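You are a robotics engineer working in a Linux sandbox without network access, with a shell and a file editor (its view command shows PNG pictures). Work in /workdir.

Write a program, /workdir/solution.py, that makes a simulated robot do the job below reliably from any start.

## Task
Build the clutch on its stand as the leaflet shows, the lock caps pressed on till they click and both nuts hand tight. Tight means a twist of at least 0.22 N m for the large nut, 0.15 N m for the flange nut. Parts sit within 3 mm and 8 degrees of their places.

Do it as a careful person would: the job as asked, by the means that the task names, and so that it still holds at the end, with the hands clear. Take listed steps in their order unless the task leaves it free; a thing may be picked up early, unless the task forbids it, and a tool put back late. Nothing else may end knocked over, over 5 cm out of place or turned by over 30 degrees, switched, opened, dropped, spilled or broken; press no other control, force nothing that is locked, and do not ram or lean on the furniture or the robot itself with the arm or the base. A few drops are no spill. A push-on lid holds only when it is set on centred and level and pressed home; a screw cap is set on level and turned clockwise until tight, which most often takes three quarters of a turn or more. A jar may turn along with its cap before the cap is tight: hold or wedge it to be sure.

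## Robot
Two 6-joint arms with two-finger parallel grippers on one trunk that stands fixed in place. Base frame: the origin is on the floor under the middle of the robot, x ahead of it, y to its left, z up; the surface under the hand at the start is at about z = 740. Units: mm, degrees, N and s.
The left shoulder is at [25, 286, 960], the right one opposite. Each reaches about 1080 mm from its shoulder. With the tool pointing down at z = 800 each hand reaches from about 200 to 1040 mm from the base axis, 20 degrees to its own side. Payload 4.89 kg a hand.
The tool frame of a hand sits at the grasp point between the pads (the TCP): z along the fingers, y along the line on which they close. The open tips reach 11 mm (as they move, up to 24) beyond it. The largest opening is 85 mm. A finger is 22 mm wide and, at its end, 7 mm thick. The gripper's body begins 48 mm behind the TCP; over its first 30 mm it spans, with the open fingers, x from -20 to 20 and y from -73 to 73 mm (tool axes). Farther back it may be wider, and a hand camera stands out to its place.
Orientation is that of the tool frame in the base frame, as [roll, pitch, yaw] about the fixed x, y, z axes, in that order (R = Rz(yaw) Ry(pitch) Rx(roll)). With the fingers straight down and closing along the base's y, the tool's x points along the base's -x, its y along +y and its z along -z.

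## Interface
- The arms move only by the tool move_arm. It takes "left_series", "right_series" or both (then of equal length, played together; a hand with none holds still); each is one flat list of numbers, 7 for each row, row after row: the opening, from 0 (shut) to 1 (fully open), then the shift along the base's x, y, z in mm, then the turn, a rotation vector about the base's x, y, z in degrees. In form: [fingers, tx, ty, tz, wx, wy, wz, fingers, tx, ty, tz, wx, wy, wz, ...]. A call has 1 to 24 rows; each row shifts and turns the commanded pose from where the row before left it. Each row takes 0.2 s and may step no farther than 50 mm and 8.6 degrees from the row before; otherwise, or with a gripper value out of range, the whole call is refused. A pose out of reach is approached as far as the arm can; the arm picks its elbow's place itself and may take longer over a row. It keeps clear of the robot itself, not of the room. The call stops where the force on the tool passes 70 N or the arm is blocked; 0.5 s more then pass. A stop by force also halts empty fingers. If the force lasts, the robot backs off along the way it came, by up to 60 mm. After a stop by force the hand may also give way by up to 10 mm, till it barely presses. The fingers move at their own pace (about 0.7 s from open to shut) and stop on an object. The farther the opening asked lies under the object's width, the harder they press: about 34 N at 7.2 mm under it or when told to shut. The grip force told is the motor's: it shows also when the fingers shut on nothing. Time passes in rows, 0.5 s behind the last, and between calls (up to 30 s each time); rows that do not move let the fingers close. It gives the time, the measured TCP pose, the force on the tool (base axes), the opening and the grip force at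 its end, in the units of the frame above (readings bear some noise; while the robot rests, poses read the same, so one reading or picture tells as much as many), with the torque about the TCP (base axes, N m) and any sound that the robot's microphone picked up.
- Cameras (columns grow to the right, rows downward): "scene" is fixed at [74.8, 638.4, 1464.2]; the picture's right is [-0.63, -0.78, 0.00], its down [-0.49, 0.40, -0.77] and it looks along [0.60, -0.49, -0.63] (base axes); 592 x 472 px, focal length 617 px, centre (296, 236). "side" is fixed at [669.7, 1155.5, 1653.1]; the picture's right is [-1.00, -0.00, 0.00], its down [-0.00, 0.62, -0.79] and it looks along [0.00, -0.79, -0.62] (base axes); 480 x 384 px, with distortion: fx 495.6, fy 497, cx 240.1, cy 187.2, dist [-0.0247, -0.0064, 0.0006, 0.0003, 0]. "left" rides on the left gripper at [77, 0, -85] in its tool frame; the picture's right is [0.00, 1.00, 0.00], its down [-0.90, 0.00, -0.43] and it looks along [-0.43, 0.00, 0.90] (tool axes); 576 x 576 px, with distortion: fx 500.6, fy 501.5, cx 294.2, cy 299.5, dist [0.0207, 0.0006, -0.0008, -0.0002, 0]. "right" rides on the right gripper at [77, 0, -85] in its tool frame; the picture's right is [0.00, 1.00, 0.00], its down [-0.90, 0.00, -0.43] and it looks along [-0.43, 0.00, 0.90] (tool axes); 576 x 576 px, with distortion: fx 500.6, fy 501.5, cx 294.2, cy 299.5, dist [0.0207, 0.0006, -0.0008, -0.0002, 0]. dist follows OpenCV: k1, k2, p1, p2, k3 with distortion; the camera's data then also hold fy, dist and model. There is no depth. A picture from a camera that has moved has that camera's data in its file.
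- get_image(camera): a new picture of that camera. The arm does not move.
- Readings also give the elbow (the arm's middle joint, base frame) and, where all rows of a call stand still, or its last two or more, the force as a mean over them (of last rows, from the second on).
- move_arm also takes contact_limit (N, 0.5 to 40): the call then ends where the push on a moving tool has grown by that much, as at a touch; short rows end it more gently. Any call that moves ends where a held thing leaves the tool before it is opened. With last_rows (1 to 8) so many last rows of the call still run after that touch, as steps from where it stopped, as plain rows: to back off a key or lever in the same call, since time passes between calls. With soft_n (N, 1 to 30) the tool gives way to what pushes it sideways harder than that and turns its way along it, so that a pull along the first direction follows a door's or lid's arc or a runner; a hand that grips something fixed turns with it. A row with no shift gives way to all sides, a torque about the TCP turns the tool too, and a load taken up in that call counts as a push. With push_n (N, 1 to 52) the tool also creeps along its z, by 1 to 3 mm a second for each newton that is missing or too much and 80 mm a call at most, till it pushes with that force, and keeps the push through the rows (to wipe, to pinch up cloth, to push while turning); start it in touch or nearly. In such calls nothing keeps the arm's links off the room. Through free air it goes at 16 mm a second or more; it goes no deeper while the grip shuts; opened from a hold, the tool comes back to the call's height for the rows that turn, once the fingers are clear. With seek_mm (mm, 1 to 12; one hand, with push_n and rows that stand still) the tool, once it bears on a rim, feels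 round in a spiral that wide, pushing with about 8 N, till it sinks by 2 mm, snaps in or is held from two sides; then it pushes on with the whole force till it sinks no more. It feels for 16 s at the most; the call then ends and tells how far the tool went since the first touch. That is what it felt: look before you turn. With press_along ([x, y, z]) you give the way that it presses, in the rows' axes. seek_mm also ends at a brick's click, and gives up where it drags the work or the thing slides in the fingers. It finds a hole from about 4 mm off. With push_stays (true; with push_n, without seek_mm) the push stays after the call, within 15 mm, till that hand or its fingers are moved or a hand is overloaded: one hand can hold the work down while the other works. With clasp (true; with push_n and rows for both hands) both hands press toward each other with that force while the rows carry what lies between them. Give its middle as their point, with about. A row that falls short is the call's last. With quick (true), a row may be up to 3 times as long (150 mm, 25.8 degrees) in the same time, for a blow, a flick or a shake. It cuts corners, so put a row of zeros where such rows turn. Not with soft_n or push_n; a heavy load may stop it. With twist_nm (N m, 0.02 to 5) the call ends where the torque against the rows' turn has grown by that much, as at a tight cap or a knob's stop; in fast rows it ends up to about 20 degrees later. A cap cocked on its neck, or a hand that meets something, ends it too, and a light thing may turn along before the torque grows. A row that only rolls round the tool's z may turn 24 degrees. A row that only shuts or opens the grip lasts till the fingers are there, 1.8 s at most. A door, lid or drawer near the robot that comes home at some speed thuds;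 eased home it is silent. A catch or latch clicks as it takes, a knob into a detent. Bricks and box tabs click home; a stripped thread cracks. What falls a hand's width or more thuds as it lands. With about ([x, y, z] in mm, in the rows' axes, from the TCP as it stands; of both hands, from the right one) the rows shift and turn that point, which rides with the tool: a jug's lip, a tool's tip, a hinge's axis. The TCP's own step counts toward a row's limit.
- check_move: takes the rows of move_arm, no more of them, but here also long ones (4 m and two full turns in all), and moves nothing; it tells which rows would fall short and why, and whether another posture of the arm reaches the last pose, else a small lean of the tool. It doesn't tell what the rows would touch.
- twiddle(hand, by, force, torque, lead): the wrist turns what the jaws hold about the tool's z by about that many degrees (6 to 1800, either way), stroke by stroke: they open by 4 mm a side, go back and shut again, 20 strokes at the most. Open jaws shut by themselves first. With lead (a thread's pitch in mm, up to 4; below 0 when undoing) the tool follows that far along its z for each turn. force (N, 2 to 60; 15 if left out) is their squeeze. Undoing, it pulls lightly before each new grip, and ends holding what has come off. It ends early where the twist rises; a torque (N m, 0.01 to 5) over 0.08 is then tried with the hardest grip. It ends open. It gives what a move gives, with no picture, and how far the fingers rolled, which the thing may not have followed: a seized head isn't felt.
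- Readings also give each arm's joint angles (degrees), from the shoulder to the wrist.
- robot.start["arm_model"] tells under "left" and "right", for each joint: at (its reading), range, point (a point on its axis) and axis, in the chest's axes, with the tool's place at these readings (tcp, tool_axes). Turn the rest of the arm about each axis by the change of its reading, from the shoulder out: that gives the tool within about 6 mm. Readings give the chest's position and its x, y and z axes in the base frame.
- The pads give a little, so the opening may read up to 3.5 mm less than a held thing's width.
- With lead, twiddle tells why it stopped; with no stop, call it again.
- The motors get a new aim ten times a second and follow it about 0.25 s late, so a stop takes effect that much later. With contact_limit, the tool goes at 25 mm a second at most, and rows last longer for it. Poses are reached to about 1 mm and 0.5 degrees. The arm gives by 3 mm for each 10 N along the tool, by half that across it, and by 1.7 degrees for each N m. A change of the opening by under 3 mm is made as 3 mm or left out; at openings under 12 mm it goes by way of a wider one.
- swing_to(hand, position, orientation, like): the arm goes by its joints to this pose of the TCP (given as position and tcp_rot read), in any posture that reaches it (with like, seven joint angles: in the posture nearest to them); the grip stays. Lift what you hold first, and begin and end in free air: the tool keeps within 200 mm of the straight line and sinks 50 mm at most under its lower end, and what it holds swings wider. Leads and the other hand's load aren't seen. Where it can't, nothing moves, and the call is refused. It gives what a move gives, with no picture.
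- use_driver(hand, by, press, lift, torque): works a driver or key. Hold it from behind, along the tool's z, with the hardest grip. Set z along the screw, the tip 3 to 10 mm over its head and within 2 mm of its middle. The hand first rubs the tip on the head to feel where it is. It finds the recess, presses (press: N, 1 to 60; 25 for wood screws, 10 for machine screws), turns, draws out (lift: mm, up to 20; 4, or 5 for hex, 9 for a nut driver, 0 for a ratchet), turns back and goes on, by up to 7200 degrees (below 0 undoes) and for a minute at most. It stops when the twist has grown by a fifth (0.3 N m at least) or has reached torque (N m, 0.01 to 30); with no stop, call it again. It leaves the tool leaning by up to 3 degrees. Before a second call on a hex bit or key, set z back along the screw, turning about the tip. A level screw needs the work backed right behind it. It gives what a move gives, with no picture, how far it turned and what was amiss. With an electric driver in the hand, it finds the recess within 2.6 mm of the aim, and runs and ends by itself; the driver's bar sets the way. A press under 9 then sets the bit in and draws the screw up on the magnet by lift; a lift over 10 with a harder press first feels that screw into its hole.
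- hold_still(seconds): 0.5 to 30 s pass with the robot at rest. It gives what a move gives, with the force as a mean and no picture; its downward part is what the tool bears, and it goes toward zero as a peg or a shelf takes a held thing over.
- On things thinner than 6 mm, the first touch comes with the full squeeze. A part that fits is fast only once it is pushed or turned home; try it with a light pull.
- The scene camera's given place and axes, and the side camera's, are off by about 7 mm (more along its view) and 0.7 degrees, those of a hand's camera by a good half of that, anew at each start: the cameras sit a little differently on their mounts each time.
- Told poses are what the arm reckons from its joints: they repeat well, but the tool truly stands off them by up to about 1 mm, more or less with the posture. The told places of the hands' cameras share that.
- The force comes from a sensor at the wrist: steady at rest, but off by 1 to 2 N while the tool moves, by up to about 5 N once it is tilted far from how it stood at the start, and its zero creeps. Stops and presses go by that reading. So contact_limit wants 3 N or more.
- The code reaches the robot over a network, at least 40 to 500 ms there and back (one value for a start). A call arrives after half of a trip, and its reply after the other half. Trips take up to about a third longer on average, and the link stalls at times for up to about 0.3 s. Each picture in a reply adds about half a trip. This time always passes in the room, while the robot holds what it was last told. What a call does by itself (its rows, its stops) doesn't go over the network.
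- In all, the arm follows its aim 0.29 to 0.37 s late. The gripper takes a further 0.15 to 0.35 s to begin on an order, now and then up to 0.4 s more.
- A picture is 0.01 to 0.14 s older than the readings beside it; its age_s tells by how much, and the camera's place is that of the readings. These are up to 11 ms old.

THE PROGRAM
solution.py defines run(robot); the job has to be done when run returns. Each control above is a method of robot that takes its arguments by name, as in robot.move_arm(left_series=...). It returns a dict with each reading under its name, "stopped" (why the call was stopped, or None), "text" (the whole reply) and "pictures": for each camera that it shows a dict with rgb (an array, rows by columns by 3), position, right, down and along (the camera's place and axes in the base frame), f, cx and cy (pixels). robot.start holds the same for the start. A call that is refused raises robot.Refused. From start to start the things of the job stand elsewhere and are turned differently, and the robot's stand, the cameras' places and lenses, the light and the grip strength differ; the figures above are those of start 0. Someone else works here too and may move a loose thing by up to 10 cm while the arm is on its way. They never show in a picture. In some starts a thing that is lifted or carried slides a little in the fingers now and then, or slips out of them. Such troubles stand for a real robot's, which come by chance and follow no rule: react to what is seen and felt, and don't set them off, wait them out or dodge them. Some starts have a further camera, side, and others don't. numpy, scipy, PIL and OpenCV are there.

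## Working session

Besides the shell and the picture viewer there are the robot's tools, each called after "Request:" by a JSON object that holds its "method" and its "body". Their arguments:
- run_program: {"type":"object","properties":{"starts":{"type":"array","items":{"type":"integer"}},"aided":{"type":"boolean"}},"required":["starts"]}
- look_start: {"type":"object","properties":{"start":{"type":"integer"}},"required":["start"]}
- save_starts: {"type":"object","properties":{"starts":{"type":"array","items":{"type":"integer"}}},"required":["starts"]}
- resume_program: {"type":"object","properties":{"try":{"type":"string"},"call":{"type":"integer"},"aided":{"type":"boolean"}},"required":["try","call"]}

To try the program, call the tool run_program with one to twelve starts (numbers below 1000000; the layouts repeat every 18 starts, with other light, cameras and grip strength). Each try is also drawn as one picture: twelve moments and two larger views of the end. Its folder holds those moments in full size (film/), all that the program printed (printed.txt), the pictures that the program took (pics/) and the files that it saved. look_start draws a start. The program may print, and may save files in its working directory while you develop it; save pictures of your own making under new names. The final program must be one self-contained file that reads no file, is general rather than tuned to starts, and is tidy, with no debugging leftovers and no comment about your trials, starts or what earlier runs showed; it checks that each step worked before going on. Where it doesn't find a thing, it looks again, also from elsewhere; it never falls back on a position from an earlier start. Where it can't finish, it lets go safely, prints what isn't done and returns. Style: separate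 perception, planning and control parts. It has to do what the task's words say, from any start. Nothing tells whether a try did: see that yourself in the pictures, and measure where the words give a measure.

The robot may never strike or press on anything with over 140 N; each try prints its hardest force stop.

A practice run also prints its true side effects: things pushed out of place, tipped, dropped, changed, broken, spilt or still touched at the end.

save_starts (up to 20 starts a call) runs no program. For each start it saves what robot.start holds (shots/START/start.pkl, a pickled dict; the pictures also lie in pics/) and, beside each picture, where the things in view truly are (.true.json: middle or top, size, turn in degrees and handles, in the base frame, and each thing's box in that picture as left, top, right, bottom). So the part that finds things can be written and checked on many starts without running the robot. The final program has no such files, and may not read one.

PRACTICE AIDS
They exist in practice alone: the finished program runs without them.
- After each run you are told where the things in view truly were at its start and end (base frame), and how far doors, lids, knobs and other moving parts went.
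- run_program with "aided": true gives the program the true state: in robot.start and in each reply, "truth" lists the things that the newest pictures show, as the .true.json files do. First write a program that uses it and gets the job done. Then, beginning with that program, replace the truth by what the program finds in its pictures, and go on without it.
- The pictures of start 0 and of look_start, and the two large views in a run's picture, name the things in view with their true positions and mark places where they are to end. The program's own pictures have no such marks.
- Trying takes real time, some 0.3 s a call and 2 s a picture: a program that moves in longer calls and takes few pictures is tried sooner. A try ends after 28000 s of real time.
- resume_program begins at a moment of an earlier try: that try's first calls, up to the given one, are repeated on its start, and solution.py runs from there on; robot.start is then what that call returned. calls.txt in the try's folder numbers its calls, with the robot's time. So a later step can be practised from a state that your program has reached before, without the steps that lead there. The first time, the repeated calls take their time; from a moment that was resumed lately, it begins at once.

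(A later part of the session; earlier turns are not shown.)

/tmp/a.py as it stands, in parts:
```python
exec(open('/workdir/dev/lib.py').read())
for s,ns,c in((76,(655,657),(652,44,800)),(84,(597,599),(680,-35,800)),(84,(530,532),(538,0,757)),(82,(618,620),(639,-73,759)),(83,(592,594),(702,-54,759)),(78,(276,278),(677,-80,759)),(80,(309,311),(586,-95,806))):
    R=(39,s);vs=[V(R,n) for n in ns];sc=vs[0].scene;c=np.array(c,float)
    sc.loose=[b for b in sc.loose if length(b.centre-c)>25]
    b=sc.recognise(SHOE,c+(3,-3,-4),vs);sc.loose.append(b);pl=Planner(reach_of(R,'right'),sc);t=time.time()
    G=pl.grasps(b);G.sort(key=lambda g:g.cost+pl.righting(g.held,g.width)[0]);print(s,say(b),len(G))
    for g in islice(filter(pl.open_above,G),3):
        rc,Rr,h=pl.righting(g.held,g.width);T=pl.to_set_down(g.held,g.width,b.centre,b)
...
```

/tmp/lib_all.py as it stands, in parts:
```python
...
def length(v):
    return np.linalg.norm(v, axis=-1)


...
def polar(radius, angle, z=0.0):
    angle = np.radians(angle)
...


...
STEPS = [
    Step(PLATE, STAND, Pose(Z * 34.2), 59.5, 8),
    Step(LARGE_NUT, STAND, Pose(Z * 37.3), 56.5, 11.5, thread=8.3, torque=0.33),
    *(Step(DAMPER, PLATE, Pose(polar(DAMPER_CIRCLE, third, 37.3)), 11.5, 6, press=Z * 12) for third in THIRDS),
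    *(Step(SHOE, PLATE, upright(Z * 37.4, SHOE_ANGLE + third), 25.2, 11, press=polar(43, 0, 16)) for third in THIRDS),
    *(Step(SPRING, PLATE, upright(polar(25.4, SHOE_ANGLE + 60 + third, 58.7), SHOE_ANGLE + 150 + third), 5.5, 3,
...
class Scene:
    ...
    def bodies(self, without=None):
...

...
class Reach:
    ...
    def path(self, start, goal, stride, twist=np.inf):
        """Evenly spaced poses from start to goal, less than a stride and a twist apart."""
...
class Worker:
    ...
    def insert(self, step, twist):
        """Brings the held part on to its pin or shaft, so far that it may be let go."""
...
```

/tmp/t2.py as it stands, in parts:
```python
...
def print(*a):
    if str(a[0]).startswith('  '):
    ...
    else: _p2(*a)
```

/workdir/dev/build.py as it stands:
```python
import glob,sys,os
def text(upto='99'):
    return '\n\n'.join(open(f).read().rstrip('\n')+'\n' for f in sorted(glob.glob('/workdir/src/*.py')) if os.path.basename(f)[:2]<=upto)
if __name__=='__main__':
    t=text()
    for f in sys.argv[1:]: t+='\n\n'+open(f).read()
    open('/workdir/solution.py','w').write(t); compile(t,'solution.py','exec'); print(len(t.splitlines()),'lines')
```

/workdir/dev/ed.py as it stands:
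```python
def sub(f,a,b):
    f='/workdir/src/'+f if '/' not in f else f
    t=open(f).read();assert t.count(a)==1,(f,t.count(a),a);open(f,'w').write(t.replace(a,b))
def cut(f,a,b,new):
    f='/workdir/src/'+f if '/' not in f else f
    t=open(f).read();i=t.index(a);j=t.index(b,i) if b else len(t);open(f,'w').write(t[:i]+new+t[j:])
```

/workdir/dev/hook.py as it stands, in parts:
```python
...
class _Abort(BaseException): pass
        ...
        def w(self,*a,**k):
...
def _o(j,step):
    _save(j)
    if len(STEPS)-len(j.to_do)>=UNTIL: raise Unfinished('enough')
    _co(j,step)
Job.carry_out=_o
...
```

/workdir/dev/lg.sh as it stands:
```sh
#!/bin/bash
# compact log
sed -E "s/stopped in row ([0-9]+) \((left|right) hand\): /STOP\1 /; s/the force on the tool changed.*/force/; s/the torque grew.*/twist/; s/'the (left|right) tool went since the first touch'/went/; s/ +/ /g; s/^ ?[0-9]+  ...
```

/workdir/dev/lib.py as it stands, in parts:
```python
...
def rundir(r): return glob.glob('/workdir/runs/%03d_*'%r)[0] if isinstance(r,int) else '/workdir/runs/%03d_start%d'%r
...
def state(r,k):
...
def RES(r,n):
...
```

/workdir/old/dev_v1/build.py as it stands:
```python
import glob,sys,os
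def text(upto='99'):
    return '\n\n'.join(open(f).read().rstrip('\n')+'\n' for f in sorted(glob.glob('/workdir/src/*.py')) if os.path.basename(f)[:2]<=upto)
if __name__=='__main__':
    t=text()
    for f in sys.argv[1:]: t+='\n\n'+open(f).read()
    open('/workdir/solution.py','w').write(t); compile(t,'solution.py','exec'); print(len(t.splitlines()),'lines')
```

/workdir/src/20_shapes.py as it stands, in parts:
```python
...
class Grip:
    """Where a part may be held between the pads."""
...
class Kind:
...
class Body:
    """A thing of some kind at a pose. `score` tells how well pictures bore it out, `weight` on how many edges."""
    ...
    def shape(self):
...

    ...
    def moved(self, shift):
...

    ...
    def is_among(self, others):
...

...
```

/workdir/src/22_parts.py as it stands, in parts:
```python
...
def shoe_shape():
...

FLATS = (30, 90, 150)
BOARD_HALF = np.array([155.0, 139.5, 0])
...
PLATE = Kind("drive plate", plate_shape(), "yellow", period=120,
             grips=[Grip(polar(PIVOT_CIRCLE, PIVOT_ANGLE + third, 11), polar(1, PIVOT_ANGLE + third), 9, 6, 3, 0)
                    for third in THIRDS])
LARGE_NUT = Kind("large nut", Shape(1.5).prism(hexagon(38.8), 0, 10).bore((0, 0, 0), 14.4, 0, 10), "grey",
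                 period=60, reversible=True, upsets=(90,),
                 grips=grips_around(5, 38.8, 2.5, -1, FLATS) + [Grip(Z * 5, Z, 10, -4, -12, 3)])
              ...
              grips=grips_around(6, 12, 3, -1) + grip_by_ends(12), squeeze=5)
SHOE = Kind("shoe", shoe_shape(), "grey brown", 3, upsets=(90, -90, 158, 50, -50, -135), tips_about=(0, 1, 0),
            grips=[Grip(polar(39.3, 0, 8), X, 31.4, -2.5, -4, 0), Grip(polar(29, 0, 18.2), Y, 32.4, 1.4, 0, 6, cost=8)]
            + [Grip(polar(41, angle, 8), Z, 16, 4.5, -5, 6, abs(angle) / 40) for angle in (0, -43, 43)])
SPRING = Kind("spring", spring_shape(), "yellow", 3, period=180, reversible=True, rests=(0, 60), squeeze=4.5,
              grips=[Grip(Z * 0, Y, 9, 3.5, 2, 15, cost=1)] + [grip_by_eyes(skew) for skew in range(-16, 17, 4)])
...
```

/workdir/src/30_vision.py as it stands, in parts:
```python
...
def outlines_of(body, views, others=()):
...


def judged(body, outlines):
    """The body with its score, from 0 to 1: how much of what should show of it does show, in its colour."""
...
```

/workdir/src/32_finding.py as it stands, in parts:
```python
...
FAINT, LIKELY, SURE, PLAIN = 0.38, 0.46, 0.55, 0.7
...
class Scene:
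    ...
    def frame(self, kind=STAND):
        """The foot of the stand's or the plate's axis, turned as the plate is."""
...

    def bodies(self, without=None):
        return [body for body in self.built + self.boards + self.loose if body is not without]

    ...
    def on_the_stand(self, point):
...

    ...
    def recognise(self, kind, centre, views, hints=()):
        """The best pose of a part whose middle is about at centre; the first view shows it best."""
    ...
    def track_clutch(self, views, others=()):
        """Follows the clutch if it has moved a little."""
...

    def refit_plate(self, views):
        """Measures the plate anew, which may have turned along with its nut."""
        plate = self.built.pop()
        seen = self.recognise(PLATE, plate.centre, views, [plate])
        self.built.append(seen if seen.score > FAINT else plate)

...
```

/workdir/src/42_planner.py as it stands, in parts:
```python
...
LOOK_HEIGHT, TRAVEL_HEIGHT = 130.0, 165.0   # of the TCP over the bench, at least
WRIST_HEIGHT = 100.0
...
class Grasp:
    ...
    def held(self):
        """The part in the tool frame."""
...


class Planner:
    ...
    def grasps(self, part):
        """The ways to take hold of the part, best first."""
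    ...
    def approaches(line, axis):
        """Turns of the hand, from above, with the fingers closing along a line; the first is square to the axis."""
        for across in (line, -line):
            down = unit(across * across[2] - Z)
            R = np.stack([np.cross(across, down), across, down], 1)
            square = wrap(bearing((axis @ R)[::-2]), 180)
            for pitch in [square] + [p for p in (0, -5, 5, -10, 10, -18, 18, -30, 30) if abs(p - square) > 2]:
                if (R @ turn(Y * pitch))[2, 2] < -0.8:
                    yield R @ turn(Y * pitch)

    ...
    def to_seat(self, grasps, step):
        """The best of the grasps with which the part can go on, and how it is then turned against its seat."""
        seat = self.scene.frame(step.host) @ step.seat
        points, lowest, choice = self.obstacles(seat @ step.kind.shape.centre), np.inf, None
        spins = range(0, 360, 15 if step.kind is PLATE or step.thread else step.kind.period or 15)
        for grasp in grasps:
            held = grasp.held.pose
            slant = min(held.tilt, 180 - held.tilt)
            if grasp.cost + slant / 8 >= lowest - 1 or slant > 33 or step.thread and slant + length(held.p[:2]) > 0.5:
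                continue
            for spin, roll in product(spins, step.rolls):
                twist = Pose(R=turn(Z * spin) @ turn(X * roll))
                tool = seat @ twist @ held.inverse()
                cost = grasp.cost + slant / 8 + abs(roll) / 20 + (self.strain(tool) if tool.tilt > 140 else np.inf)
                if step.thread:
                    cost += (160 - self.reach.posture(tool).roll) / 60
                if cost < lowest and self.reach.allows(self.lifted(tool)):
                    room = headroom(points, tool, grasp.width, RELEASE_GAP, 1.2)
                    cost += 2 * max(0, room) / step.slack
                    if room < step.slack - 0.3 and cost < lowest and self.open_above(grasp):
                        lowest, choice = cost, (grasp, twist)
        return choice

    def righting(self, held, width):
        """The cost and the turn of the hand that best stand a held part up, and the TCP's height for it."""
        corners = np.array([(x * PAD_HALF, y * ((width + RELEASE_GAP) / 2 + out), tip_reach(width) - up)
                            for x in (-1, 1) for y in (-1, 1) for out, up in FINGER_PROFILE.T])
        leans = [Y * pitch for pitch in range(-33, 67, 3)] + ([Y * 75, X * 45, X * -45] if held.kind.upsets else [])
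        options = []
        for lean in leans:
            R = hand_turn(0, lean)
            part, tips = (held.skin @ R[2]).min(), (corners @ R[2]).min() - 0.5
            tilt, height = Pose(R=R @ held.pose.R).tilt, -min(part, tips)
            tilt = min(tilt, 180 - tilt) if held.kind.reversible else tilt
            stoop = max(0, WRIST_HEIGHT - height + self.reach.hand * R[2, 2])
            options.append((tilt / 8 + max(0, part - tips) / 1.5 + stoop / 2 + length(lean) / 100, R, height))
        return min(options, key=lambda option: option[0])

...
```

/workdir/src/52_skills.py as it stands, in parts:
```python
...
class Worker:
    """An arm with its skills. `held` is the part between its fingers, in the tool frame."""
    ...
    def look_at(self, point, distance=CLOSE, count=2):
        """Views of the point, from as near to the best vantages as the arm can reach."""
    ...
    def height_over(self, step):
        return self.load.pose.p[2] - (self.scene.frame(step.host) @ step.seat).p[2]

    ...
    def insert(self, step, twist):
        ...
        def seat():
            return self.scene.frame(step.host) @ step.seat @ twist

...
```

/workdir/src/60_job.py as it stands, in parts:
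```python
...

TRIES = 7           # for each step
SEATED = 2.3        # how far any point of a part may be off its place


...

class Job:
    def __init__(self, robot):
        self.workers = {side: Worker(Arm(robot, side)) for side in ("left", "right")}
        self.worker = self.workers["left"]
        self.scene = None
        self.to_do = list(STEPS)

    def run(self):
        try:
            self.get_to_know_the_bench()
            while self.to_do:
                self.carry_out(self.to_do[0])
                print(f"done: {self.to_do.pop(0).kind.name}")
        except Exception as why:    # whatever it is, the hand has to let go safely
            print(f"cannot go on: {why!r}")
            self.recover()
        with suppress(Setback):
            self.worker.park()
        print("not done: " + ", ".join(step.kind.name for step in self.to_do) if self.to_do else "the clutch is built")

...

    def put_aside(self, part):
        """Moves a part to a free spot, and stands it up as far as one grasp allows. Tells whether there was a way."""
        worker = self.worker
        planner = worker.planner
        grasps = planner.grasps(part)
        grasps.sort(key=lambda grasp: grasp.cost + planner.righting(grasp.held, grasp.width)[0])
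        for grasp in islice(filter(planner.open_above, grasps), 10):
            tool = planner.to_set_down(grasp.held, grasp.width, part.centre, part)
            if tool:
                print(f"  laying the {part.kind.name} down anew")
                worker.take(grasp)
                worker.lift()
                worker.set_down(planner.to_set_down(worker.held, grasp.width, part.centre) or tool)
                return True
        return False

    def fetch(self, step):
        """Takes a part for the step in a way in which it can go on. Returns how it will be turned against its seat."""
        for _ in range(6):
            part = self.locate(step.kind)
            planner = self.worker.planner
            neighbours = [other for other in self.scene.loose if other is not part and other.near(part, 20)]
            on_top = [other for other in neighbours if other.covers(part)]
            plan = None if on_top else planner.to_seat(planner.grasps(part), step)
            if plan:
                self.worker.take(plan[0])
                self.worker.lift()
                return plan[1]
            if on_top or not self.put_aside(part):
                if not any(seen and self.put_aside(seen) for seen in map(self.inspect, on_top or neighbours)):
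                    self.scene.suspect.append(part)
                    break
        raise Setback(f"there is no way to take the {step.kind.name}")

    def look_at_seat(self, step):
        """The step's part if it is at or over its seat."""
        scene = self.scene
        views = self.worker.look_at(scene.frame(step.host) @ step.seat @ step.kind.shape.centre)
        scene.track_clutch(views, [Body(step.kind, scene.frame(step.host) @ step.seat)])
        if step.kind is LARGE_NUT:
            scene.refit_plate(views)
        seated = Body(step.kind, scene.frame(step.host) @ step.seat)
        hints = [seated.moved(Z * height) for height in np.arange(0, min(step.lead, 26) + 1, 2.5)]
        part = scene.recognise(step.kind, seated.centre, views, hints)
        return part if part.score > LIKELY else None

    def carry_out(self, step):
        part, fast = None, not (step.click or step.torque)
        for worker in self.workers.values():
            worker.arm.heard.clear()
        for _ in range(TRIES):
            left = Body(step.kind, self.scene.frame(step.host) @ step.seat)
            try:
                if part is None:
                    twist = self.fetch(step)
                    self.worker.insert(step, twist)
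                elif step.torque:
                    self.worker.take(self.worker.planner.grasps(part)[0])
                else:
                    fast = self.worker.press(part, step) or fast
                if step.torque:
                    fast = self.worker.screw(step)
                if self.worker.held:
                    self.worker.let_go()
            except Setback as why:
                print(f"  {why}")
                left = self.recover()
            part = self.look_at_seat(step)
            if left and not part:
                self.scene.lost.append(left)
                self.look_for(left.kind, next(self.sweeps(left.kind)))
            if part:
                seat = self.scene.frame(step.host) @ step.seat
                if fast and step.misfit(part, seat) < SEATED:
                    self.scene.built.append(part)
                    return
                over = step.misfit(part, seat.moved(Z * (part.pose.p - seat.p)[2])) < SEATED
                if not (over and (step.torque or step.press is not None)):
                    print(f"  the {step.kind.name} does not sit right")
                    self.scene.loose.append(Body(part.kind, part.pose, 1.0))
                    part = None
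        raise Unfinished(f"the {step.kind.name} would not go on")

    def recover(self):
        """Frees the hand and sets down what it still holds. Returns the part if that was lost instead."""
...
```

```bash
cd /workdir; cat > /tmp/e.py <<'E'
import sys;sys.path.insert(0,'/workdir/dev')
from ed import *
cut('22_parts.py','SHOE = Kind(','SPRING = Kind(','''SHOE = Kind("shoe", shoe_shape(), "grey brown", 3, upsets=(90, -90, 158, 50, -50, -135), tips_about=(0, 1, 0),
            grips=[Grip(polar(39.3, 0, 8), X, 31.4, -2.5, -4, 0), *grips_of_fallen_shoe()])
''')
sub('22_parts.py','''FLATS = (''','''def grips_of_fallen_shoe():
    """Aslant across its arcs, by its two posts, and by its flat sides."""
    return [Grip(polar(38.7, 0, 8), X, 32.6, -2.5, -4, 4.5, cost=3), Grip(polar(29, 0, 18.2), Y, 32.4, 1.4, 0, 6, cost=8),
            *(Grip(polar(41, angle, 8), Z, 16, 4.5, -5, 6, cost=abs(angle) / 40) for angle in (0, -43, 43))]


FLATS = (''')
sub('42_planner.py','''            stoop = max(0, WRIST_HEIGHT - height + self.reach.hand * R[2, 2])
            options.append((tilt / 8 + max(0, part - tips) / 1.5 + stoop / 2 + length(lean) / 100, R, height))
''','''            cost = tilt / 8 + max(0, part - tips) / 1.5 + length(lean) / 100
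            if held.kind.upsets:    # it has to topple the rest of the way
                cost += max(0, tilt - 70) / 4 + max(0, WRIST_HEIGHT - height + self.reach.hand * R[2, 2]) / 2
            options.append((cost, R, height))
''')
E
python3 /tmp/e.py; sed -i 's/,(82,(618.*)):$/):/' /tmp/a.py; dev/py /tmp/a.py
cat > /tmp/b.py <<'E'
exec(open('/workdir/dev/lib.py').read())
import collections
S=collections.defaultdict(list)
for s in range(75,87):
    R=(38,s)
    rs=sorted(int(f[-7:-4]) for f in glob.glob(rundir(R)+'/r*.pkl'))
    for k in range(4,19):
        sc,St=state(R,k);n=max(r for r in rs if r<=St['call']);vs,b,_=RES(R,n)
        for body in sc.built[3:-1]:
            j=judged(body,outlines_of(body,vs,sc.bodies(body)))
            if np.isfinite(j.weight):
                S[body.kind.name,sc.built[-1].kind.name].append((j.score,j.weight,s))
for k,v in S.items():
    v=np.array(sorted(v));print(k,len(v),'lowest',v[:3].ravel(),'med',np.median(v[:,0]).round(2))
E
dev/py /tmp/b.py
```

```text
76 shoe c(649.66 42.23 790.89) yaw 165.9 tilt 163.4 s 0.81 106
   w 33 gap 6 cost 8.1 spare 1.9 lean 33 | right 9.1 lean 75 tilt 67 h 43 (array([485.72,  11.8 , 783.56]), '0.2') 2s
   w 33 gap 6 cost 8.4 spare 1.9 lean 33 | right 9.1 lean 75 tilt 67 h 42 (array([485.53,  12.14, 782.11]), '0.2') 3s
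   w 31 gap 10 cost 4.6 spare 1.6 lean 33 | right 14.5 lean 75 tilt 83 h 47 (array([491.23,  66.24, 787.1 ]), '0.2') 4s
84 shoe c(677.93 -37.26 790.20) yaw -169.6 tilt 162.2 s 0.82 106
   w 33 gap 10 cost 5.8 spare 1.8 lean 34 | right 9.6 lean 75 tilt 70 h 45 (array([515.2 ,  -8.33, 785.7 ]), '0.2') 2s
   w 33 gap 10 cost 6.1 spare 1.8 lean 34 | right 9.6 lean 75 tilt 70 h 44 (array([515.  ,   2.  , 784.25]), '0.2') 2s
   w 33 gap 10 cost 6.4 spare 1.8 lean 34 | right 9.6 lean 75 tilt 70 h 42 (array([514.81,   2.34, 782.8 ]), '0.2') 3s
84 shoe c(542.63 -1.72 751.12) yaw -29.0 tilt 157.2 s 0.82 98
   w 31 gap 10 cost 1.4 spare 1.5 lean 25 | right 18.8 lean 75 tilt 95 h 49 (array([514.  ,   2.55, 789.72]), '0.2') 1s
   w 33 gap 10 cost 4.7 spare 1.6 lean 29 | right 15.8 lean 75 tilt 87 h 49 (array([514.75,  -7.55, 789.45]), '0.2') 3s
   w 33 gap 10 cost 5.0 spare 1.6 lean 29 | right 15.8 lean 75 tilt 87 h 48 (array([514.55,  -7.22, 788.  ]), '0.2') 3s
('damper', 'damper') 36 lowest [  0.62 144.66  77.     0.68 181.14  84.     0.7  176.7   84.  ] med 0.76
('damper', 'shoe') 108 lowest [  0.31 103.69  84.     0.35  96.17  77.     0.36  98.07  84.  ] med 0.54
('shoe', 'shoe') 36 lowest [  0.72 604.72  81.     0.74 550.5   83.     0.76 551.76  85.  ] med 0.8
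('damper', 'spring') 108 lowest [ 0.22 90.83 84.    0.29 92.95 84.    0.32 81.69 85.  ] med 0.49
('shoe', 'spring') 108 lowest [  0.52 573.73  86.     0.53 584.87  86.     0.57 526.15  81.  ] med 0.78
('spring', 'spring') 36 lowest [  0.51 244.48  77.     0.55 230.85  81.     0.58 252.36  77.  ] med 0.63
('shoe', 'retaining ring') 36 lowest [  0.39 182.82  81.     0.45 170.57  76.     0.46 277.07  79.  ] med 0.6
('spring', 'retaining ring') 36 lowest [  0.49 231.43  81.     0.51 258.56  79.     0.52 240.17  75.  ] med 0.64
('shoe', 'lock cap') 108 lowest [  0.34 176.4   75.     0.39 161.08  81.     0.39 166.98  79.  ] med 0.59
('spring', 'lock cap') 108 lowest [  0.48 254.23  75.     0.49 216.04  81.     0.5  243.93  86.  ] med 0.62
('retaining ring', 'lock cap') 36 lowest [  0.57 685.5   77.     0.57 669.05  86.     0.58 596.78  78.  ] med 0.7
('lock cap', 'lock cap') 36 lowest [  0.62 118.13  77.     0.64 119.57  79.     0.64 119.67  77.  ] med 0.74
('shoe', 'spacer') 36 lowest [  0.33 182.32  81.     0.38 154.04  77.     0.45 273.1   79.  ] med 0.58
('spring', 'spacer') 36 lowest [  0.27 251.51  77.     0.3  253.4   78.     0.32 255.67  83.  ] med 0.54
('retaining ring', 'spacer') 12 lowest [  0.58 605.24  78.     0.61 603.26  86.     0.63 612.61  76.  ] med 0.71
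('lock cap', 'spacer') 36 lowest [  0.6  119.82  84.     0.62 120.35  86.     0.65 116.33  77.  ] med 0.7
('spring', 'drum') 31 lowest [ 0.17 24.52 77.    0.17 23.74 79.    0.18 29.39 78.  ] med 0.42
('lock cap', 'drum') 36 lowest [ 0.23 26.47 77.    0.24 48.06 83.    0.26 47.21 79.  ] med 0.41
('spring', 'washer') 35 lowest [ 0.13 32.42 78.    0.16 26.56 77.    0.19 24.76 79.  ] med 0.44
('lock cap', 'washer') 36 lowest [ 0.26 26.29 76.    0.28 38.42 81.    0.29 48.8  79.  ] med 0.45
('drum', 'washer') 12 lowest [  0.68 521.82  86.     0.69 519.64  80.     0.69 523.6   76.  ] med 0.74
('retaining ring', 'washer') 1 lowest [ 0.31 54.95 81.  ] med 0.31
```

```bash
cd /workdir; cat > /tmp/e.py <<'E'
import sys,re;sys.path.insert(0,'/workdir/dev')
from ed import *
sub('42_planner.py','[2, 2] < -0.8:','[2, 2] < -0.78:')
sub('22_parts.py','''cost=3), Grip(polar(29, 0, 18.2)''','''cost=3),
            Grip(polar(29, 0, 18.2)''')
sub('32_finding.py','''    def bodies(self, without=None):''','''    def seat(self, step):
        return self.frame(step.host) @ step.seat

    def seated(self, step):
        return Body(step.kind, self.seat(step))

    def bodies(self, without=None):''')
sub('32_finding.py','''    def refit_plate(self''','''    def lacks(self, body, views):
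        """Whether the views show enough of the body's place to tell that it is not there."""
        seen = judged(body, outlines_of(body, views, self.bodies(body)))
        return seen.score < 0.2 and 70 < seen.weight < np.inf

    def refit_plate(self''')
sub('42_planner.py','seat = self.scene.frame(step.host) @ step.seat','seat = self.scene.seat(step)')
sub('52_skills.py','(self.scene.frame(step.host) @ step.seat).p[2]','self.scene.seat(step).p[2]')
sub('52_skills.py','self.scene.frame(step.host) @ step.seat @ twist','self.scene.seat(step) @ twist')
sub('60_job.py','''TRIES = 7           # for each step
''','''TRIES = 7           # for each step
RELAPSES = 4        # how often steps that were done are taken up again
''')
sub('60_job.py','''class Job:''','''class Relapse(Exception):
    """A step that was done has to be done again."""


class Job:''')
sub('60_job.py','''            while self.to_do:
                self.carry_out(self.to_do[0])
                print(f"done: {self.to_do.pop(0).kind.name}")
''','''            self.build()
''')
sub('60_job.py','''    def put_aside(self, part):''','''    def build(self):
        for _ in range(1 + RELAPSES):
            with suppress(Relapse):
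                while self.to_do:
                    views = self.carry_out(self.to_do[0])
                    print(f"done: {self.to_do.pop(0).kind.name}")
                    self.check_clutch(views)

    def check_clutch(self, views):
        """Opens the steps again whose parts have left their seats, and takes off what was last put over them."""
        scene = self.scene
        gone = [body for body in scene.built[3:]
                if scene.lacks(body, views) and scene.lacks(body, self.worker.look_at(body.centre))]
        if not gone:
            return
        print("  off its seat again: " + ", ".join(body.kind.name for body in gone))
        over = [last for last in scene.built[-1:] if last not in gone
                and any(length(last.centre - body.centre) < last.shape.radius for body in gone)]
        self.to_do = [step for step in STEPS if step in self.to_do or scene.seated(step).is_among(gone + over)]
        scene.built = [body for body in scene.built if body not in gone + over]
        scene.lost += gone
        scene.loose += over
        try:
            for body in over:
                self.put_aside(body)
        except Setback:
            self.recover()
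        raise Relapse

    def put_aside(self, part):''')
sub('60_job.py','''part.centre) or tool)
                return True''','''part.centre) or tool)
                if self.scene.on_the_stand(part.centre):
                    self.check_clutch(worker.look_at(part.centre))
                return True''')
sub('60_job.py','''            plan = None if on_top else planner.to_seat(planner.grasps(part), step)
''','''            may_drag_a_damper = part.kind is SHOE and self.scene.on_the_stand(part.centre)
            plan = None if on_top or may_drag_a_damper else planner.to_seat(planner.grasps(part), step)
''')
cut('60_job.py','    def look_at_seat','    def carry_out','''    def part_at_seat(self, step, views):
        """The step's part if it is at or over its seat."""
        scene = self.scene
        scene.track_clutch(views, [scene.seated(step)])
        if step.kind is LARGE_NUT:
            scene.refit_plate(views)
        seated = scene.seated(step)
        hints = [seated.moved(Z * height) for height in np.arange(0, min(step.lead, 26) + 1, 2.5)]
        part = scene.recognise(step.kind, seated.centre, views, hints)
        return part if part.score > LIKELY else None

''')
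sub('60_job.py','''    def carry_out(self, step):
''','''    def carry_out(self, step):
        """Puts the step's part on and makes it fast. Returns the views that show it in its place."""
''')
sub('60_job.py','left = Body(step.kind, self.scene.frame(step.host) @ step.seat)','left = self.scene.seated(step)')
sub('60_job.py','''            part = self.look_at_seat(step)
''','''            views = self.worker.look_at(self.scene.seated(step).centre)
            part = self.part_at_seat(step, views)
''')
sub('60_job.py','seat = self.scene.frame(step.host) @ step.seat','seat = self.scene.seat(step)')
sub('60_job.py','''                    self.scene.built.append(part)
                    return
''','''                    self.scene.built.append(part)
                    return views
''')
E
python3 /tmp/e.py; awk 'length>120' src/*.py; dev/py /tmp/c.py; dev/py /tmp/a.py | tail -4
cat > /tmp/t3.py <<'E'
PATIENCE=25;UNTIL=8
_tr=Worker.travel;_seen=set();_R={}
def _t2(w,goal,height=TRAVEL_HEIGHT):
    k=len(_N['job'].to_do)
    if w.held and sys._getframe(2).f_code.co_name=='insert' and k not in _seen:
        _seen.add(k);rng=_R.setdefault('r',np.random.default_rng(int(abs(w.arm.mount.p[0])*1e6)))
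        if rng.random()<{SHOE:1,LARGE_NUT:0.7,PLATE:0.4}.get(w.held.kind,0):
E
sed -n '8,$p' /tmp/t2.py >> /tmp/t3.py; cd dev; python3 build.py hook.py /tmp/t3.py; sed -n 6,10p /tmp/t3.py
```

```text
unused __matmul__
84 shoe c(542.63 -1.72 751.12) yaw -29.0 tilt 157.2 s 0.82 118
   w 33 gap 10 cost 6.0 spare 1.7 lean 37 | right 11.3 lean 75 tilt 75 h 44 (array([514.71,   2.51, 784.87]), '0.2') 1s
   w 33 gap 10 cost 6.1 spare 0.6 lean 37 | right 11.3 lean 75 tilt 75 h 48 (array([514.55,   2.78, 788.06]), '0.2') 2s
   w 33 gap 10 cost 6.3 spare 1.7 lean 37 | right 11.3 lean 75 tilt 75 h 43 (array([514.51,   2.85, 783.42]), '0.2') 3s
2429 lines
        _seen.add(k);rng=_R.setdefault('r',np.random.default_rng(int(abs(w.arm.mount.p[0])*1e6)))
        if rng.random()<{SHOE:1,LARGE_NUT:0.7,PLATE:0.4}.get(w.held.kind,0):
            a=w.arm;G=[*w.planner.route(a.tool,goal,w.held),goal]
            rows=[r for s,g in zip((a.tool,*G),G) for r in a._rows(s,g,200)]
            d=length(flat(a.tool.p+np.cumsum(rows,0)[:,:3]-goal.p));j=int(np.argmax(d<rng.uniform(5,170)))
```

Request:
{"method": "run_program", "body": {"starts": [76,78,79,80,82,83,84,95]}}

```text
start 76: the program ran to its end; ended at 398 s after 178 calls; force stops 0; side effects: none; picture: runs/041_start76/film.png
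truly, at the start (base frame, mm): clutch stand middle [623.0, 21.0, 787.0], turned -6.0 degrees; drive plate middle [648.0, 246.0, 777.0], turned -91.0 degrees; clutch drum middle [652.0, 390.0, 771.0], turned -91.0 degrees; retaining ring middle [523.0, 478.0, 752.0], turned 88.0 degrees; brass spacer middle [520.0, 146.0, 747.0], turned -16.0 degrees; thick washer middle [467.0, 282.0, 761.0], turned -91.0 degrees; clutch shoe middle [623.0, -340.0, 762.0], turned 131.0 degrees; clutch spring middle [403.0, -364.0, 753.0], turned 111.0 degrees; clutch shoe middle [531.0, -280.0, 762.0], turned -174.0 degrees; rubber damper middle [714.0, -248.0, 746.0], turned 125.0 degrees; clutch spring middle [441.0, -312.0, 753.0], turned 178.0 degrees; clutch shoe middle [576.0, -455.0, 758.0], turned 173.0 degrees; rubber damper middle [677.0, -467.0, 746.0], turned -8.0 degrees; clutch spring middle [413.0, -154.0, 753.0], turned -13.0 degrees; large nut middle [541.0, 245.0, 754.0], turned 175.0 degrees; flange nut middle [431.0, 221.0, 755.0], turned 78.0 degrees
truly, at the end (base frame, mm): clutch stand middle [623.0, 21.0, 787.0], turned -6.0 degrees; drive plate middle [623.0, 21.0, 788.0], turned -128.0 degrees; clutch drum middle [652.0, 390.0, 771.0], turned -91.0 degrees; retaining ring middle [523.0, 478.0, 752.0], turned 88.0 degrees; brass spacer middle [520.0, 146.0, 747.0], turned -16.0 degrees; thick washer middle [467.0, 282.0, 761.0], turned -91.0 degrees; clutch shoe middle [623.0, -340.0, 762.0], turned 131.0 degrees; clutch spring middle [403.0, -364.0, 753.0], turned 111.0 degrees; clutch shoe middle [531.0, -280.0, 762.0], turned -174.0 degrees; rubber damper middle [714.0, -248.0, 746.0], turned 125.0 degrees; clutch spring middle [441.0, -312.0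, 753.0], turned 178.0 degrees; clutch shoe middle [576.0, -455.0, 758.0], turned 173.0 degrees; rubber damper middle [677.0, -467.0, 746.0], turned -8.0 degrees; clutch spring middle [413.0, -154.0, 753.0], turned -13.0 degrees; large nut middle [623.0, 21.0, 782.0], turned -149.0 degrees; flange nut middle [431.0, 221.0, 755.0], turned 78.0 degrees
cannot go on: TypeError("'NoneType' object is not iterable")
not done: damper, damper, shoe, shoe, shoe, spring, spring, spring, retaining ring, lock cap, lock cap, lock cap, spacer, drum, washer, flange nut

start 78: the program ran to its end; ended at 615 s after 244 calls; force stops 0; side effects: none; picture: runs/041_start78/film.png
truly, at the start (base frame, mm): clutch stand middle [691.0, 38.0, 787.0], turned -177.0 degrees; drive plate middle [732.0, 248.0, 777.0], turned -90.0 degrees; clutch drum middle [764.0, 408.0, 771.0], turned 98.0 degrees; retaining ring middle [547.0, 463.0, 754.0], turned 112.0 degrees; brass spacer middle [600.0, 149.0, 747.0], turned -129.0 degrees; thick washer middle [550.0, 280.0, 761.0], turned -90.0 degrees; clutch shoe middle [774.0, -179.0, 762.0], turned 83.0 degrees; rubber damper middle [825.0, -383.0, 746.0], turned -19.0 degrees; clutch spring middle [558.0, -364.0, 753.0], turned 74.0 degrees; clutch shoe middle [697.0, -270.0, 762.0], turned 70.0 degrees; rubber damper middle [518.0, -315.0, 755.0], turned 75.0 degrees; clutch spring middle [503.0, -250.0, 753.0], turned -91.0 degrees; clutch shoe middle [736.0, -358.0, 762.0], turned -90.0 degrees; clutch spring middle [639.0, -403.0, 753.0], turned -115.0 degrees; large nut middle [551.0, 285.0, 754.0], turned -145.0 degrees; flange nut middle [623.0, 232.0, 755.0], turned 135.0 degrees
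truly, at the end (base frame, mm): clutch stand middle [691.0, 38.0, 787.0], turned -177.0 degrees; drive plate middle [691.0, 38.0, 788.0], turned -111.0 degrees; clutch drum middle [764.0, 408.0, 771.0], turned 98.0 degrees; retaining ring middle [547.0, 463.0, 754.0], turned 112.0 degrees; brass spacer middle [600.0, 149.0, 747.0], turned -129.0 degrees; thick washer middle [552.0, 348.0, 750.0], turned -147.0 degrees; clutch shoe middle [774.0, -179.0, 762.0], turned 83.0 degrees; clutch spring middle [558.0, -364.0, 753.0], turned 74.0 degrees; clutch shoe middle [697.0, -270.0, 762.0], turned 70.0 degrees; rubber damper middle [518.0, -315.0, 755.0], turned 75.0 degrees; clutch spring middle [503.0, -250.0, 753.0], turned -91.0 degrees; clutch shoe middle [736.0, -358.0, 762.0], turned -90.0 degrees; rubber damper middle [722.0, -396.0, 755.0], turned 92.0 degrees; clutch spring middle [639.0, -403.0, 753.0], turned -115.0 degrees; large nut middle [691.0, 38.0, 782.0], turned 31.0 degrees; flange nut middle [623.0, 232.0, 755.0], turned 135.0 degrees
cannot go on: TypeError("'NoneType' object is not iterable")
not done: damper, damper, shoe, shoe, shoe, spring, spring, spring, retaining ring, lock cap, lock cap, lock cap, spacer, drum, washer, flange nut

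start 79: the program ran to its end; ended at 468 s after 210 calls; force stops 0; side effects: none; picture: runs/041_start79/film.png
truly, at the start (base frame, mm): clutch stand middle [797.0, 25.0, 787.0], turned 46.0 degrees; drive plate middle [858.0, 240.0, 777.0], turned -92.0 degrees; clutch drum middle [941.0, 388.0, 771.0], turned -4.0 degrees; retaining ring middle [743.0, 465.0, 753.0], turned -49.0 degrees; brass spacer middle [750.0, 210.0, 756.0], turned -92.0 degrees; thick washer middle [678.0, 277.0, 761.0], turned -92.0 degrees; clutch shoe middle [863.0, -160.0, 762.0], turned 139.0 degrees; rubber damper middle [636.0, -258.0, 746.0], turned -111.0 degrees; clutch spring middle [692.0, -422.0, 744.0], turned 1.0 degrees; clutch shoe middle [873.0, -273.0, 762.0], turned -145.0 degrees; rubber damper middle [682.0, -219.0, 755.0], turned -1.0 degrees; clutch spring middle [726.0, -250.0, 753.0], turned -109.0 degrees; clutch shoe middle [869.0, -355.0, 762.0], turned 92.0 degrees; rubber damper middle [912.0, -438.0, 746.0], turned 23.0 degrees; clutch spring middle [777.0, -408.0, 753.0], turned 113.0 degrees; large nut middle [738.0, 343.0, 754.0], turned 109.0 degrees
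truly, at the end (base frame, mm): clutch stand middle [796.0, 25.0, 787.0], turned 46.0 degrees; drive plate middle [796.0, 25.0, 788.0], turned -169.0 degrees; clutch drum middle [941.0, 388.0, 771.0], turned -4.0 degrees; retaining ring middle [743.0, 465.0, 753.0], turned -49.0 degrees; brass spacer middle [750.0, 210.0, 756.0], turned -92.0 degrees; thick washer middle [678.0, 277.0, 761.0], turned -92.0 degrees; clutch shoe middle [863.0, -160.0, 762.0], turned 139.0 degrees; rubber damper middle [636.0, -258.0, 746.0], turned -111.0 degrees; clutch spring middle [692.0, -422.0, 744.0], turned 1.0 degrees; clutch shoe middle [873.0, -273.0, 762.0], turned -145.0 degrees; rubber damper middle [682.0, -219.0, 755.0], turned -1.0 degrees; clutch spring middle [726.0, -250.0, 753.0], turned -109.0 degrees; clutch shoe middle [869.0, -355.0, 762.0], turned 92.0 degrees; clutch spring middle [777.0, -408.0, 753.0], turned 113.0 degrees; large nut middle [796.0, 25.0, 782.0], turned -148.0 degrees; flange nut middle [670.0, 189.0, 755.0], turned 167.0 degrees
cannot go on: TypeError("'NoneType' object is not iterable")
not done: damper, damper, shoe, shoe, shoe, spring, spring, spring, retaining ring, lock cap, lock cap, lock cap, spacer, drum, washer, flange nut

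start 80: the program ran to its end; ended at 499 s after 200 calls; force stops 0; side effects: none; picture: runs/041_start80/film.png
truly, at the start (base frame, mm): clutch stand middle [606.0, -114.0, 787.0], turned 57.0 degrees; drive plate middle [629.0, 161.0, 777.0], turned -84.0 degrees; clutch drum middle [614.0, 304.0, 771.0], turned -84.0 degrees; retaining ring middle [448.0, 329.0, 754.0], turned 160.0 degrees; brass spacer middle [516.0, 28.0, 747.0], turned -85.0 degrees; thick washer middle [445.0, 174.0, 761.0], turned -84.0 degrees; clutch shoe middle [636.0, -288.0, 762.0], turned -90.0 degrees; rubber damper middle [447.0, -232.0, 746.0], turned 30.0 degrees; clutch spring middle [571.0, -264.0, 753.0], turned 85.0 degrees; clutch shoe middle [616.0, -377.0, 762.0], turned -102.0 degrees; rubber damper middle [424.0, -406.0, 755.0], turned 57.0 degrees; clutch spring middle [418.0, -351.0, 753.0], turned 141.0 degrees; clutch shoe middle [636.0, -458.0, 762.0], turned -90.0 degrees; rubber damper middle [643.0, -530.0, 746.0], turned -20.0 degrees; clutch spring middle [475.0, -497.0, 753.0], turned 29.0 degrees; large nut middle [706.0, 195.0, 752.0], turned -21.0 degrees
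truly, at the end (base frame, mm): clutch stand middle [606.0, -114.0, 787.0], turned 57.0 degrees; drive plate middle [606.0, -114.0, 788.0], turned -66.0 degrees; clutch drum middle [614.0, 304.0, 771.0], turned -84.0 degrees; retaining ring middle [448.0, 329.0, 754.0], turned 160.0 degrees; brass spacer middle [516.0, 28.0, 747.0], turned -85.0 degrees; thick washer middle [445.0, 174.0, 761.0], turned -84.0 degrees; clutch shoe middle [636.0, -288.0, 762.0], turned -90.0 degrees; rubber damper middle [447.0, -232.0, 746.0], turned 30.0 degrees; clutch spring middle [571.0, -264.0, 753.0], turned 85.0 degrees; clutch shoe middle [616.0, -377.0, 762.0], turned -102.0 degrees; rubber damper middle [645.0, -96.0, 783.0], turned 99.0 degrees; clutch spring middle [418.0, -351.0, 753.0], turned 141.0 degrees; clutch shoe middle [636.0, -458.0, 762.0], turned -90.0 degrees; rubber damper middle [643.0, -530.0, 746.0], turned -20.0 degrees; clutch spring middle [475.0, -497.0, 753.0], turned 29.0 degrees; large nut middle [606.0, -114.0, 782.0], turned -102.0 degrees
cannot go on: TypeError("'NoneType' object is not iterable")
not done: damper, damper, shoe, shoe, shoe, spring, spring, spring, retaining ring, lock cap, lock cap, lock cap, spacer, drum, washer, flange nut

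start 82: the program ran to its end; ended at 480 s after 200 calls; force stops 0; side effects: none; picture: runs/041_start82/film.png
truly, at the start (base frame, mm): clutch stand middle [486.0, 21.0, 787.0], turned -4.0 degrees; drive plate middle [577.0, 249.0, 777.0], turned -90.0 degrees; clutch drum middle [678.0, 381.0, 769.0], turned -180.0 degrees; retaining ring middle [401.0, 428.0, 754.0], turned -62.0 degrees; brass spacer middle [557.0, 134.0, 747.0], turned -65.0 degrees; thick washer middle [395.0, 281.0, 761.0], turned -90.0 degrees; clutch shoe middle [586.0, -188.0, 762.0], turned -90.0 degrees; rubber damper middle [498.0, -148.0, 755.0], turned -172.0 degrees; clutch spring middle [361.0, -365.0, 753.0], turned 165.0 degrees; clutch shoe middle [625.0, -304.0, 762.0], turned 100.0 degrees; rubber damper middle [466.0, -209.0, 755.0], turned 120.0 degrees; clutch spring middle [389.0, -231.0, 753.0], turned -90.0 degrees; clutch shoe middle [612.0, -460.0, 758.0], turned 177.0 degrees; rubber damper middle [491.0, -417.0, 755.0], turned -124.0 degrees; clutch spring middle [406.0, -440.0, 744.0], turned 34.0 degrees; large nut middle [409.0, 238.0, 754.0], turned 38.0 degrees
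truly, at the end (base frame, mm): clutch stand middle [486.0, 21.0, 787.0], turned -4.0 degrees; drive plate middle [486.0, 21.0, 788.0], turned -124.0 degrees; clutch drum middle [678.0, 381.0, 769.0], turned -180.0 degrees; retaining ring middle [401.0, 428.0, 754.0], turned -62.0 degrees; brass spacer middle [557.0, 134.0, 747.0], turned -65.0 degrees; thick washer middle [395.0, 281.0, 761.0], turned -90.0 degrees; clutch shoe middle [586.0, -188.0, 762.0], turned -90.0 degrees; rubber damper middle [498.0, -148.0, 755.0], turned -172.0 degrees; clutch spring middle [361.0, -365.0, 753.0], turned 165.0 degrees; clutch shoe middle [625.0, -304.0, 762.0], turned 100.0 degrees; rubber damper middle [466.0, -209.0, 755.0], turned 120.0 degrees; clutch spring middle [389.0, -231.0, 753.0], turned -90.0 degrees; clutch shoe middle [612.0, -460.0, 758.0], turned 177.0 degrees; clutch spring middle [406.0, -440.0, 744.0], turned 34.0 degrees; large nut middle [486.0, 21.0, 782.0], turned -88.0 degrees; flange nut middle [476.0, 232.0, 755.0], turned -62.0 degrees
cannot go on: TypeError("'NoneType' object is not iterable")
not done: damper, damper, shoe, shoe, shoe, spring, spring, spring, retaining ring, lock cap, lock cap, lock cap, spacer, drum, washer, flange nut

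start 83: the program ran to its end; ended at 491 s after 200 calls; force stops 0; side effects: none; picture: runs/041_start83/film.png
truly, at the start (base frame, mm): clutch stand middle [707.0, 64.0, 787.0], turned -154.0 degrees; drive plate middle [682.0, 248.0, 777.0], turned -90.0 degrees; clutch drum middle [760.0, 431.0, 768.0], turned 96.0 degrees; retaining ring middle [480.0, 432.0, 754.0], turned -20.0 degrees; brass spacer middle [552.0, 135.0, 747.0], turned 142.0 degrees; thick washer middle [500.0, 280.0, 761.0], turned -90.0 degrees; clutch shoe middle [611.0, -134.0, 761.0], turned 26.0 degrees; clutch spring middle [454.0, -164.0, 753.0], turned -75.0 degrees; clutch shoe middle [467.0, -284.0, 762.0], turned 4.0 degrees; rubber damper middle [679.0, -233.0, 755.0], turned -73.0 degrees; clutch spring middle [537.0, -311.0, 756.0], turned 78.0 degrees; clutch shoe middle [666.0, -385.0, 762.0], turned 104.0 degrees; rubber damper middle [595.0, -360.0, 755.0], turned -90.0 degrees; clutch spring middle [767.0, -365.0, 744.0], turned -92.0 degrees; large nut middle [575.0, 280.0, 754.0], turned -90.0 degrees; flange nut middle [478.0, 212.0, 755.0], turned 56.0 degrees
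truly, at the end (base frame, mm): clutch stand middle [707.0, 64.0, 787.0], turned -154.0 degrees; drive plate middle [707.0, 64.0, 788.0], turned -112.0 degrees; clutch drum middle [760.0, 431.0, 768.0], turned 96.0 degrees; retaining ring middle [480.0, 432.0, 754.0], turned -20.0 degrees; brass spacer middle [552.0, 135.0, 747.0], turned 142.0 degrees; thick washer middle [500.0, 280.0, 761.0], turned -90.0 degrees; clutch shoe middle [611.0, -134.0, 761.0], turned 26.0 degrees; rubber damper middle [435.0, -226.0, 746.0], turned 115.0 degrees; clutch spring middle [454.0, -164.0, 753.0], turned -75.0 degrees; clutch shoe middle [467.0, -284.0, 762.0], turned 4.0 degrees; rubber damper middle [679.0, -233.0, 755.0], turned -73.0 degrees; clutch spring middle [537.0, -311.0, 756.0], turned 78.0 degrees; clutch shoe middle [666.0, -385.0, 762.0], turned 104.0 degrees; clutch spring middle [767.0, -365.0, 744.0], turned -92.0 degrees; large nut middle [707.0, 64.0, 782.0], turned 137.0 degrees; flange nut middle [478.0, 212.0, 755.0], turned 56.0 degrees
cannot go on: TypeError("'NoneType' object is not iterable")
not done: damper, damper, shoe, shoe, shoe, spring, spring, spring, retaining ring, lock cap, lock cap, lock cap, spacer, drum, washer, flange nut

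start 84: the program ran to its end; ended at 513 s after 200 calls; force stops 0; side effects: none; picture: runs/041_start84/film.png
truly, at the start (base frame, mm): clutch stand middle [652.0, -61.0, 787.0], turned 60.0 degrees; drive plate middle [648.0, 150.0, 777.0], turned -89.0 degrees; clutch drum middle [695.0, 321.0, 770.0], turned 93.0 degrees; retaining ring middle [457.0, 350.0, 754.0], turned 71.0 degrees; brass spacer middle [567.0, 93.0, 756.0], turned -28.0 degrees; thick washer middle [466.0, 179.0, 761.0], turned -89.0 degrees; clutch shoe middle [677.0, -262.0, 762.0], turned -47.0 degrees; rubber damper middle [578.0, -242.0, 755.0], turned -124.0 degrees; clutch spring middle [528.0, -260.0, 753.0], turned -18.0 degrees; clutch shoe middle [444.0, -324.0, 762.0], turned -89.0 degrees; rubber damper middle [445.0, -430.0, 755.0], turned 120.0 degrees; clutch spring middle [720.0, -429.0, 744.0], turned -121.0 degrees; clutch shoe middle [617.0, -549.0, 758.0], turned 39.0 degrees; rubber damper middle [550.0, -512.0, 755.0], turned 55.0 degrees; clutch spring middle [476.0, -252.0, 753.0], turned 58.0 degrees; large nut middle [541.0, 180.0, 754.0], turned -89.0 degrees
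truly, at the end (base frame, mm): clutch stand middle [652.0, -61.0, 787.0], turned 60.0 degrees; drive plate middle [652.0, -61.0, 788.0], turned -127.0 degrees; clutch drum middle [695.0, 321.0, 770.0], turned 93.0 degrees; retaining ring middle [457.0, 350.0, 754.0], turned 71.0 degrees; brass spacer middle [567.0, 93.0, 756.0], turned -28.0 degrees; thick washer middle [466.0, 179.0, 761.0], turned -89.0 degrees; clutch shoe middle [677.0, -262.0, 762.0], turned -47.0 degrees; rubber damper middle [578.0, -242.0, 755.0], turned -124.0 degrees; clutch spring middle [528.0, -260.0, 753.0], turned -18.0 degrees; clutch shoe middle [444.0, -324.0, 762.0], turned -89.0 degrees; clutch spring middle [720.0, -429.0, 744.0], turned -121.0 degrees; clutch shoe middle [617.0, -549.0, 758.0], turned 39.0 degrees; rubber damper middle [550.0, -512.0, 755.0], turned 55.0 degrees; clutch spring middle [476.0, -252.0, 753.0], turned 58.0 degrees; large nut middle [652.0, -61.0, 782.0], turned -148.0 degrees; flange nut middle [420.0, 99.0, 755.0], turned -39.0 degrees
cannot go on: TypeError("'NoneType' object is not iterable")
not done: damper, damper, shoe, shoe, shoe, spring, spring, spring, retaining ring, lock cap, lock cap, lock cap, spacer, drum, washer, flange nut

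start 95: the program ran to its end; ended at 464 s after 174 calls; force stops 0; side effects: none; picture: runs/041_start95/film.png
truly, at the start (base frame, mm): clutch stand middle [603.0, -29.0, 787.0], turned 90.0 degrees; drive plate middle [740.0, 197.0, 777.0], turned -92.0 degrees; clutch drum middle [745.0, 341.0, 771.0], turned -92.0 degrees; retaining ring middle [597.0, 427.0, 752.0], turned 119.0 degrees; brass spacer middle [629.0, 78.0, 747.0], turned -62.0 degrees; thick washer middle [559.0, 234.0, 761.0], turned -92.0 degrees; clutch shoe middle [781.0, -242.0, 762.0], turned 170.0 degrees; rubber damper middle [640.0, -436.0, 755.0], turned -96.0 degrees; clutch spring middle [628.0, -202.0, 753.0], turned 145.0 degrees; clutch shoe middle [693.0, -275.0, 762.0], turned -122.0 degrees; rubber damper middle [578.0, -247.0, 755.0], turned 84.0 degrees; clutch spring middle [553.0, -339.0, 753.0], turned 31.0 degrees; clutch shoe middle [723.0, -437.0, 762.0], turned -45.0 degrees; rubber damper middle [645.0, -410.0, 755.0], turned -90.0 degrees; clutch spring middle [482.0, -348.0, 747.0], turned 129.0 degrees; large nut middle [584.0, 280.0, 754.0], turned 134.0 degrees
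truly, at the end (base frame, mm): clutch stand middle [603.0, -29.0, 787.0], turned 90.0 degrees; drive plate middle [603.0, -29.0, 788.0], turned -123.0 degrees; clutch drum middle [745.0, 341.0, 771.0], turned -92.0 degrees; retaining ring middle [597.0, 427.0, 752.0], turned 119.0 degrees; brass spacer middle [629.0, 78.0, 747.0], turned -62.0 degrees; thick washer middle [559.0, 234.0, 761.0], turned -92.0 degrees; clutch shoe middle [781.0, -242.0, 762.0], turned 170.0 degrees; clutch spring middle [628.0, -202.0, 753.0], turned 145.0 degrees; clutch shoe middle [693.0, -275.0, 762.0], turned -122.0 degrees; rubber damper middle [578.0, -247.0, 755.0], turned 84.0 degrees; clutch spring middle [553.0, -339.0, 753.0], turned 31.0 degrees; clutch shoe middle [723.0, -437.0, 762.0], turned -45.0 degrees; rubber damper middle [645.0, -410.0, 755.0], turned -90.0 degrees; clutch spring middle [482.0, -348.0, 747.0], turned 129.0 degrees; large nut middle [603.0, -29.0, 782.0], turned -146.0 degrees; flange nut middle [594.0, 180.0, 755.0], turned -7.0 degrees
cannot go on: TypeError("'NoneType' object is not iterable")
not done: damper, damper, shoe, shoe, shoe, spring, spring, spring, retaining ring, lock cap, lock cap, lock cap, spacer, drum, washer, flange nut
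```

```bash
cd /workdir; sed -i 's/^    _co(j,step)$/    return _co(j,step)/' dev/hook.py; for s in 76 78 79 80 82 83 84 95; do echo == $s; W=110 dev/lg.sh 041_start$s | grep -v track | awk '/DROP/{print;f=1} f&&/ take /{print l;f=0} /rec/{l=$0}'; done; cd dev; python3 build.py hook.py /tmp/t3.py
```

```text
== 76
== 78
278 c112 DROP large nut [-0.41 0.65 119.41]
377 c149 rec [147, 149] large nut c(756.9 103.2 754.40) yaw -7.9 tilt 28.3 s 0.79 d [-0.66 -0.18 1.18] gap 0.1
== 79
159 c70 DROP drive plate [-0.21 0.59 128.45]
208 c93 rec [91, 93] drive plate c(797.9 30.7 798.32) yaw 89.6 tilt 22.5 s 0.72 d [0.3 -0.17 0.07] gap -24.3
== 80
230 c93 DROP large nut [24.28 77.73 114.72]
264 c108 rec [106, 108] large nut c(636.2 -16.9 744.00) yaw 24.5 tilt 0.0 s 0.84 d [0.14 -0.08 0.28] gap -0.4
== 82
223 c92 DROP large nut [-44.08 120.81 79.72]
257 c107 rec [105, 107] large nut c(436.6 153.2 744.41) yaw 32.2 tilt 0.0 s 0.87 d [-0.01 -0.11 -0.19] gap -0.
== 83
223 c92 DROP large nut [-58.49 96.84 81.36]
256 c107 rec [105, 107] large nut c(642.9 169.6 750.74) yaw 56.8 tilt 17.4 s 0.83 d [-0.09 -0.12 0.24] gap 0.1
== 84
239 c93 DROP large nut [-39.63 83.34 97.2 ]
278 c108 rec [106, 108] large nut c(606.9 28.2 745.43) yaw 28.8 tilt 0.0 s 0.87 d [-0.07 -0.16 -0.05] gap -0.1
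== 95
2429 lines
```

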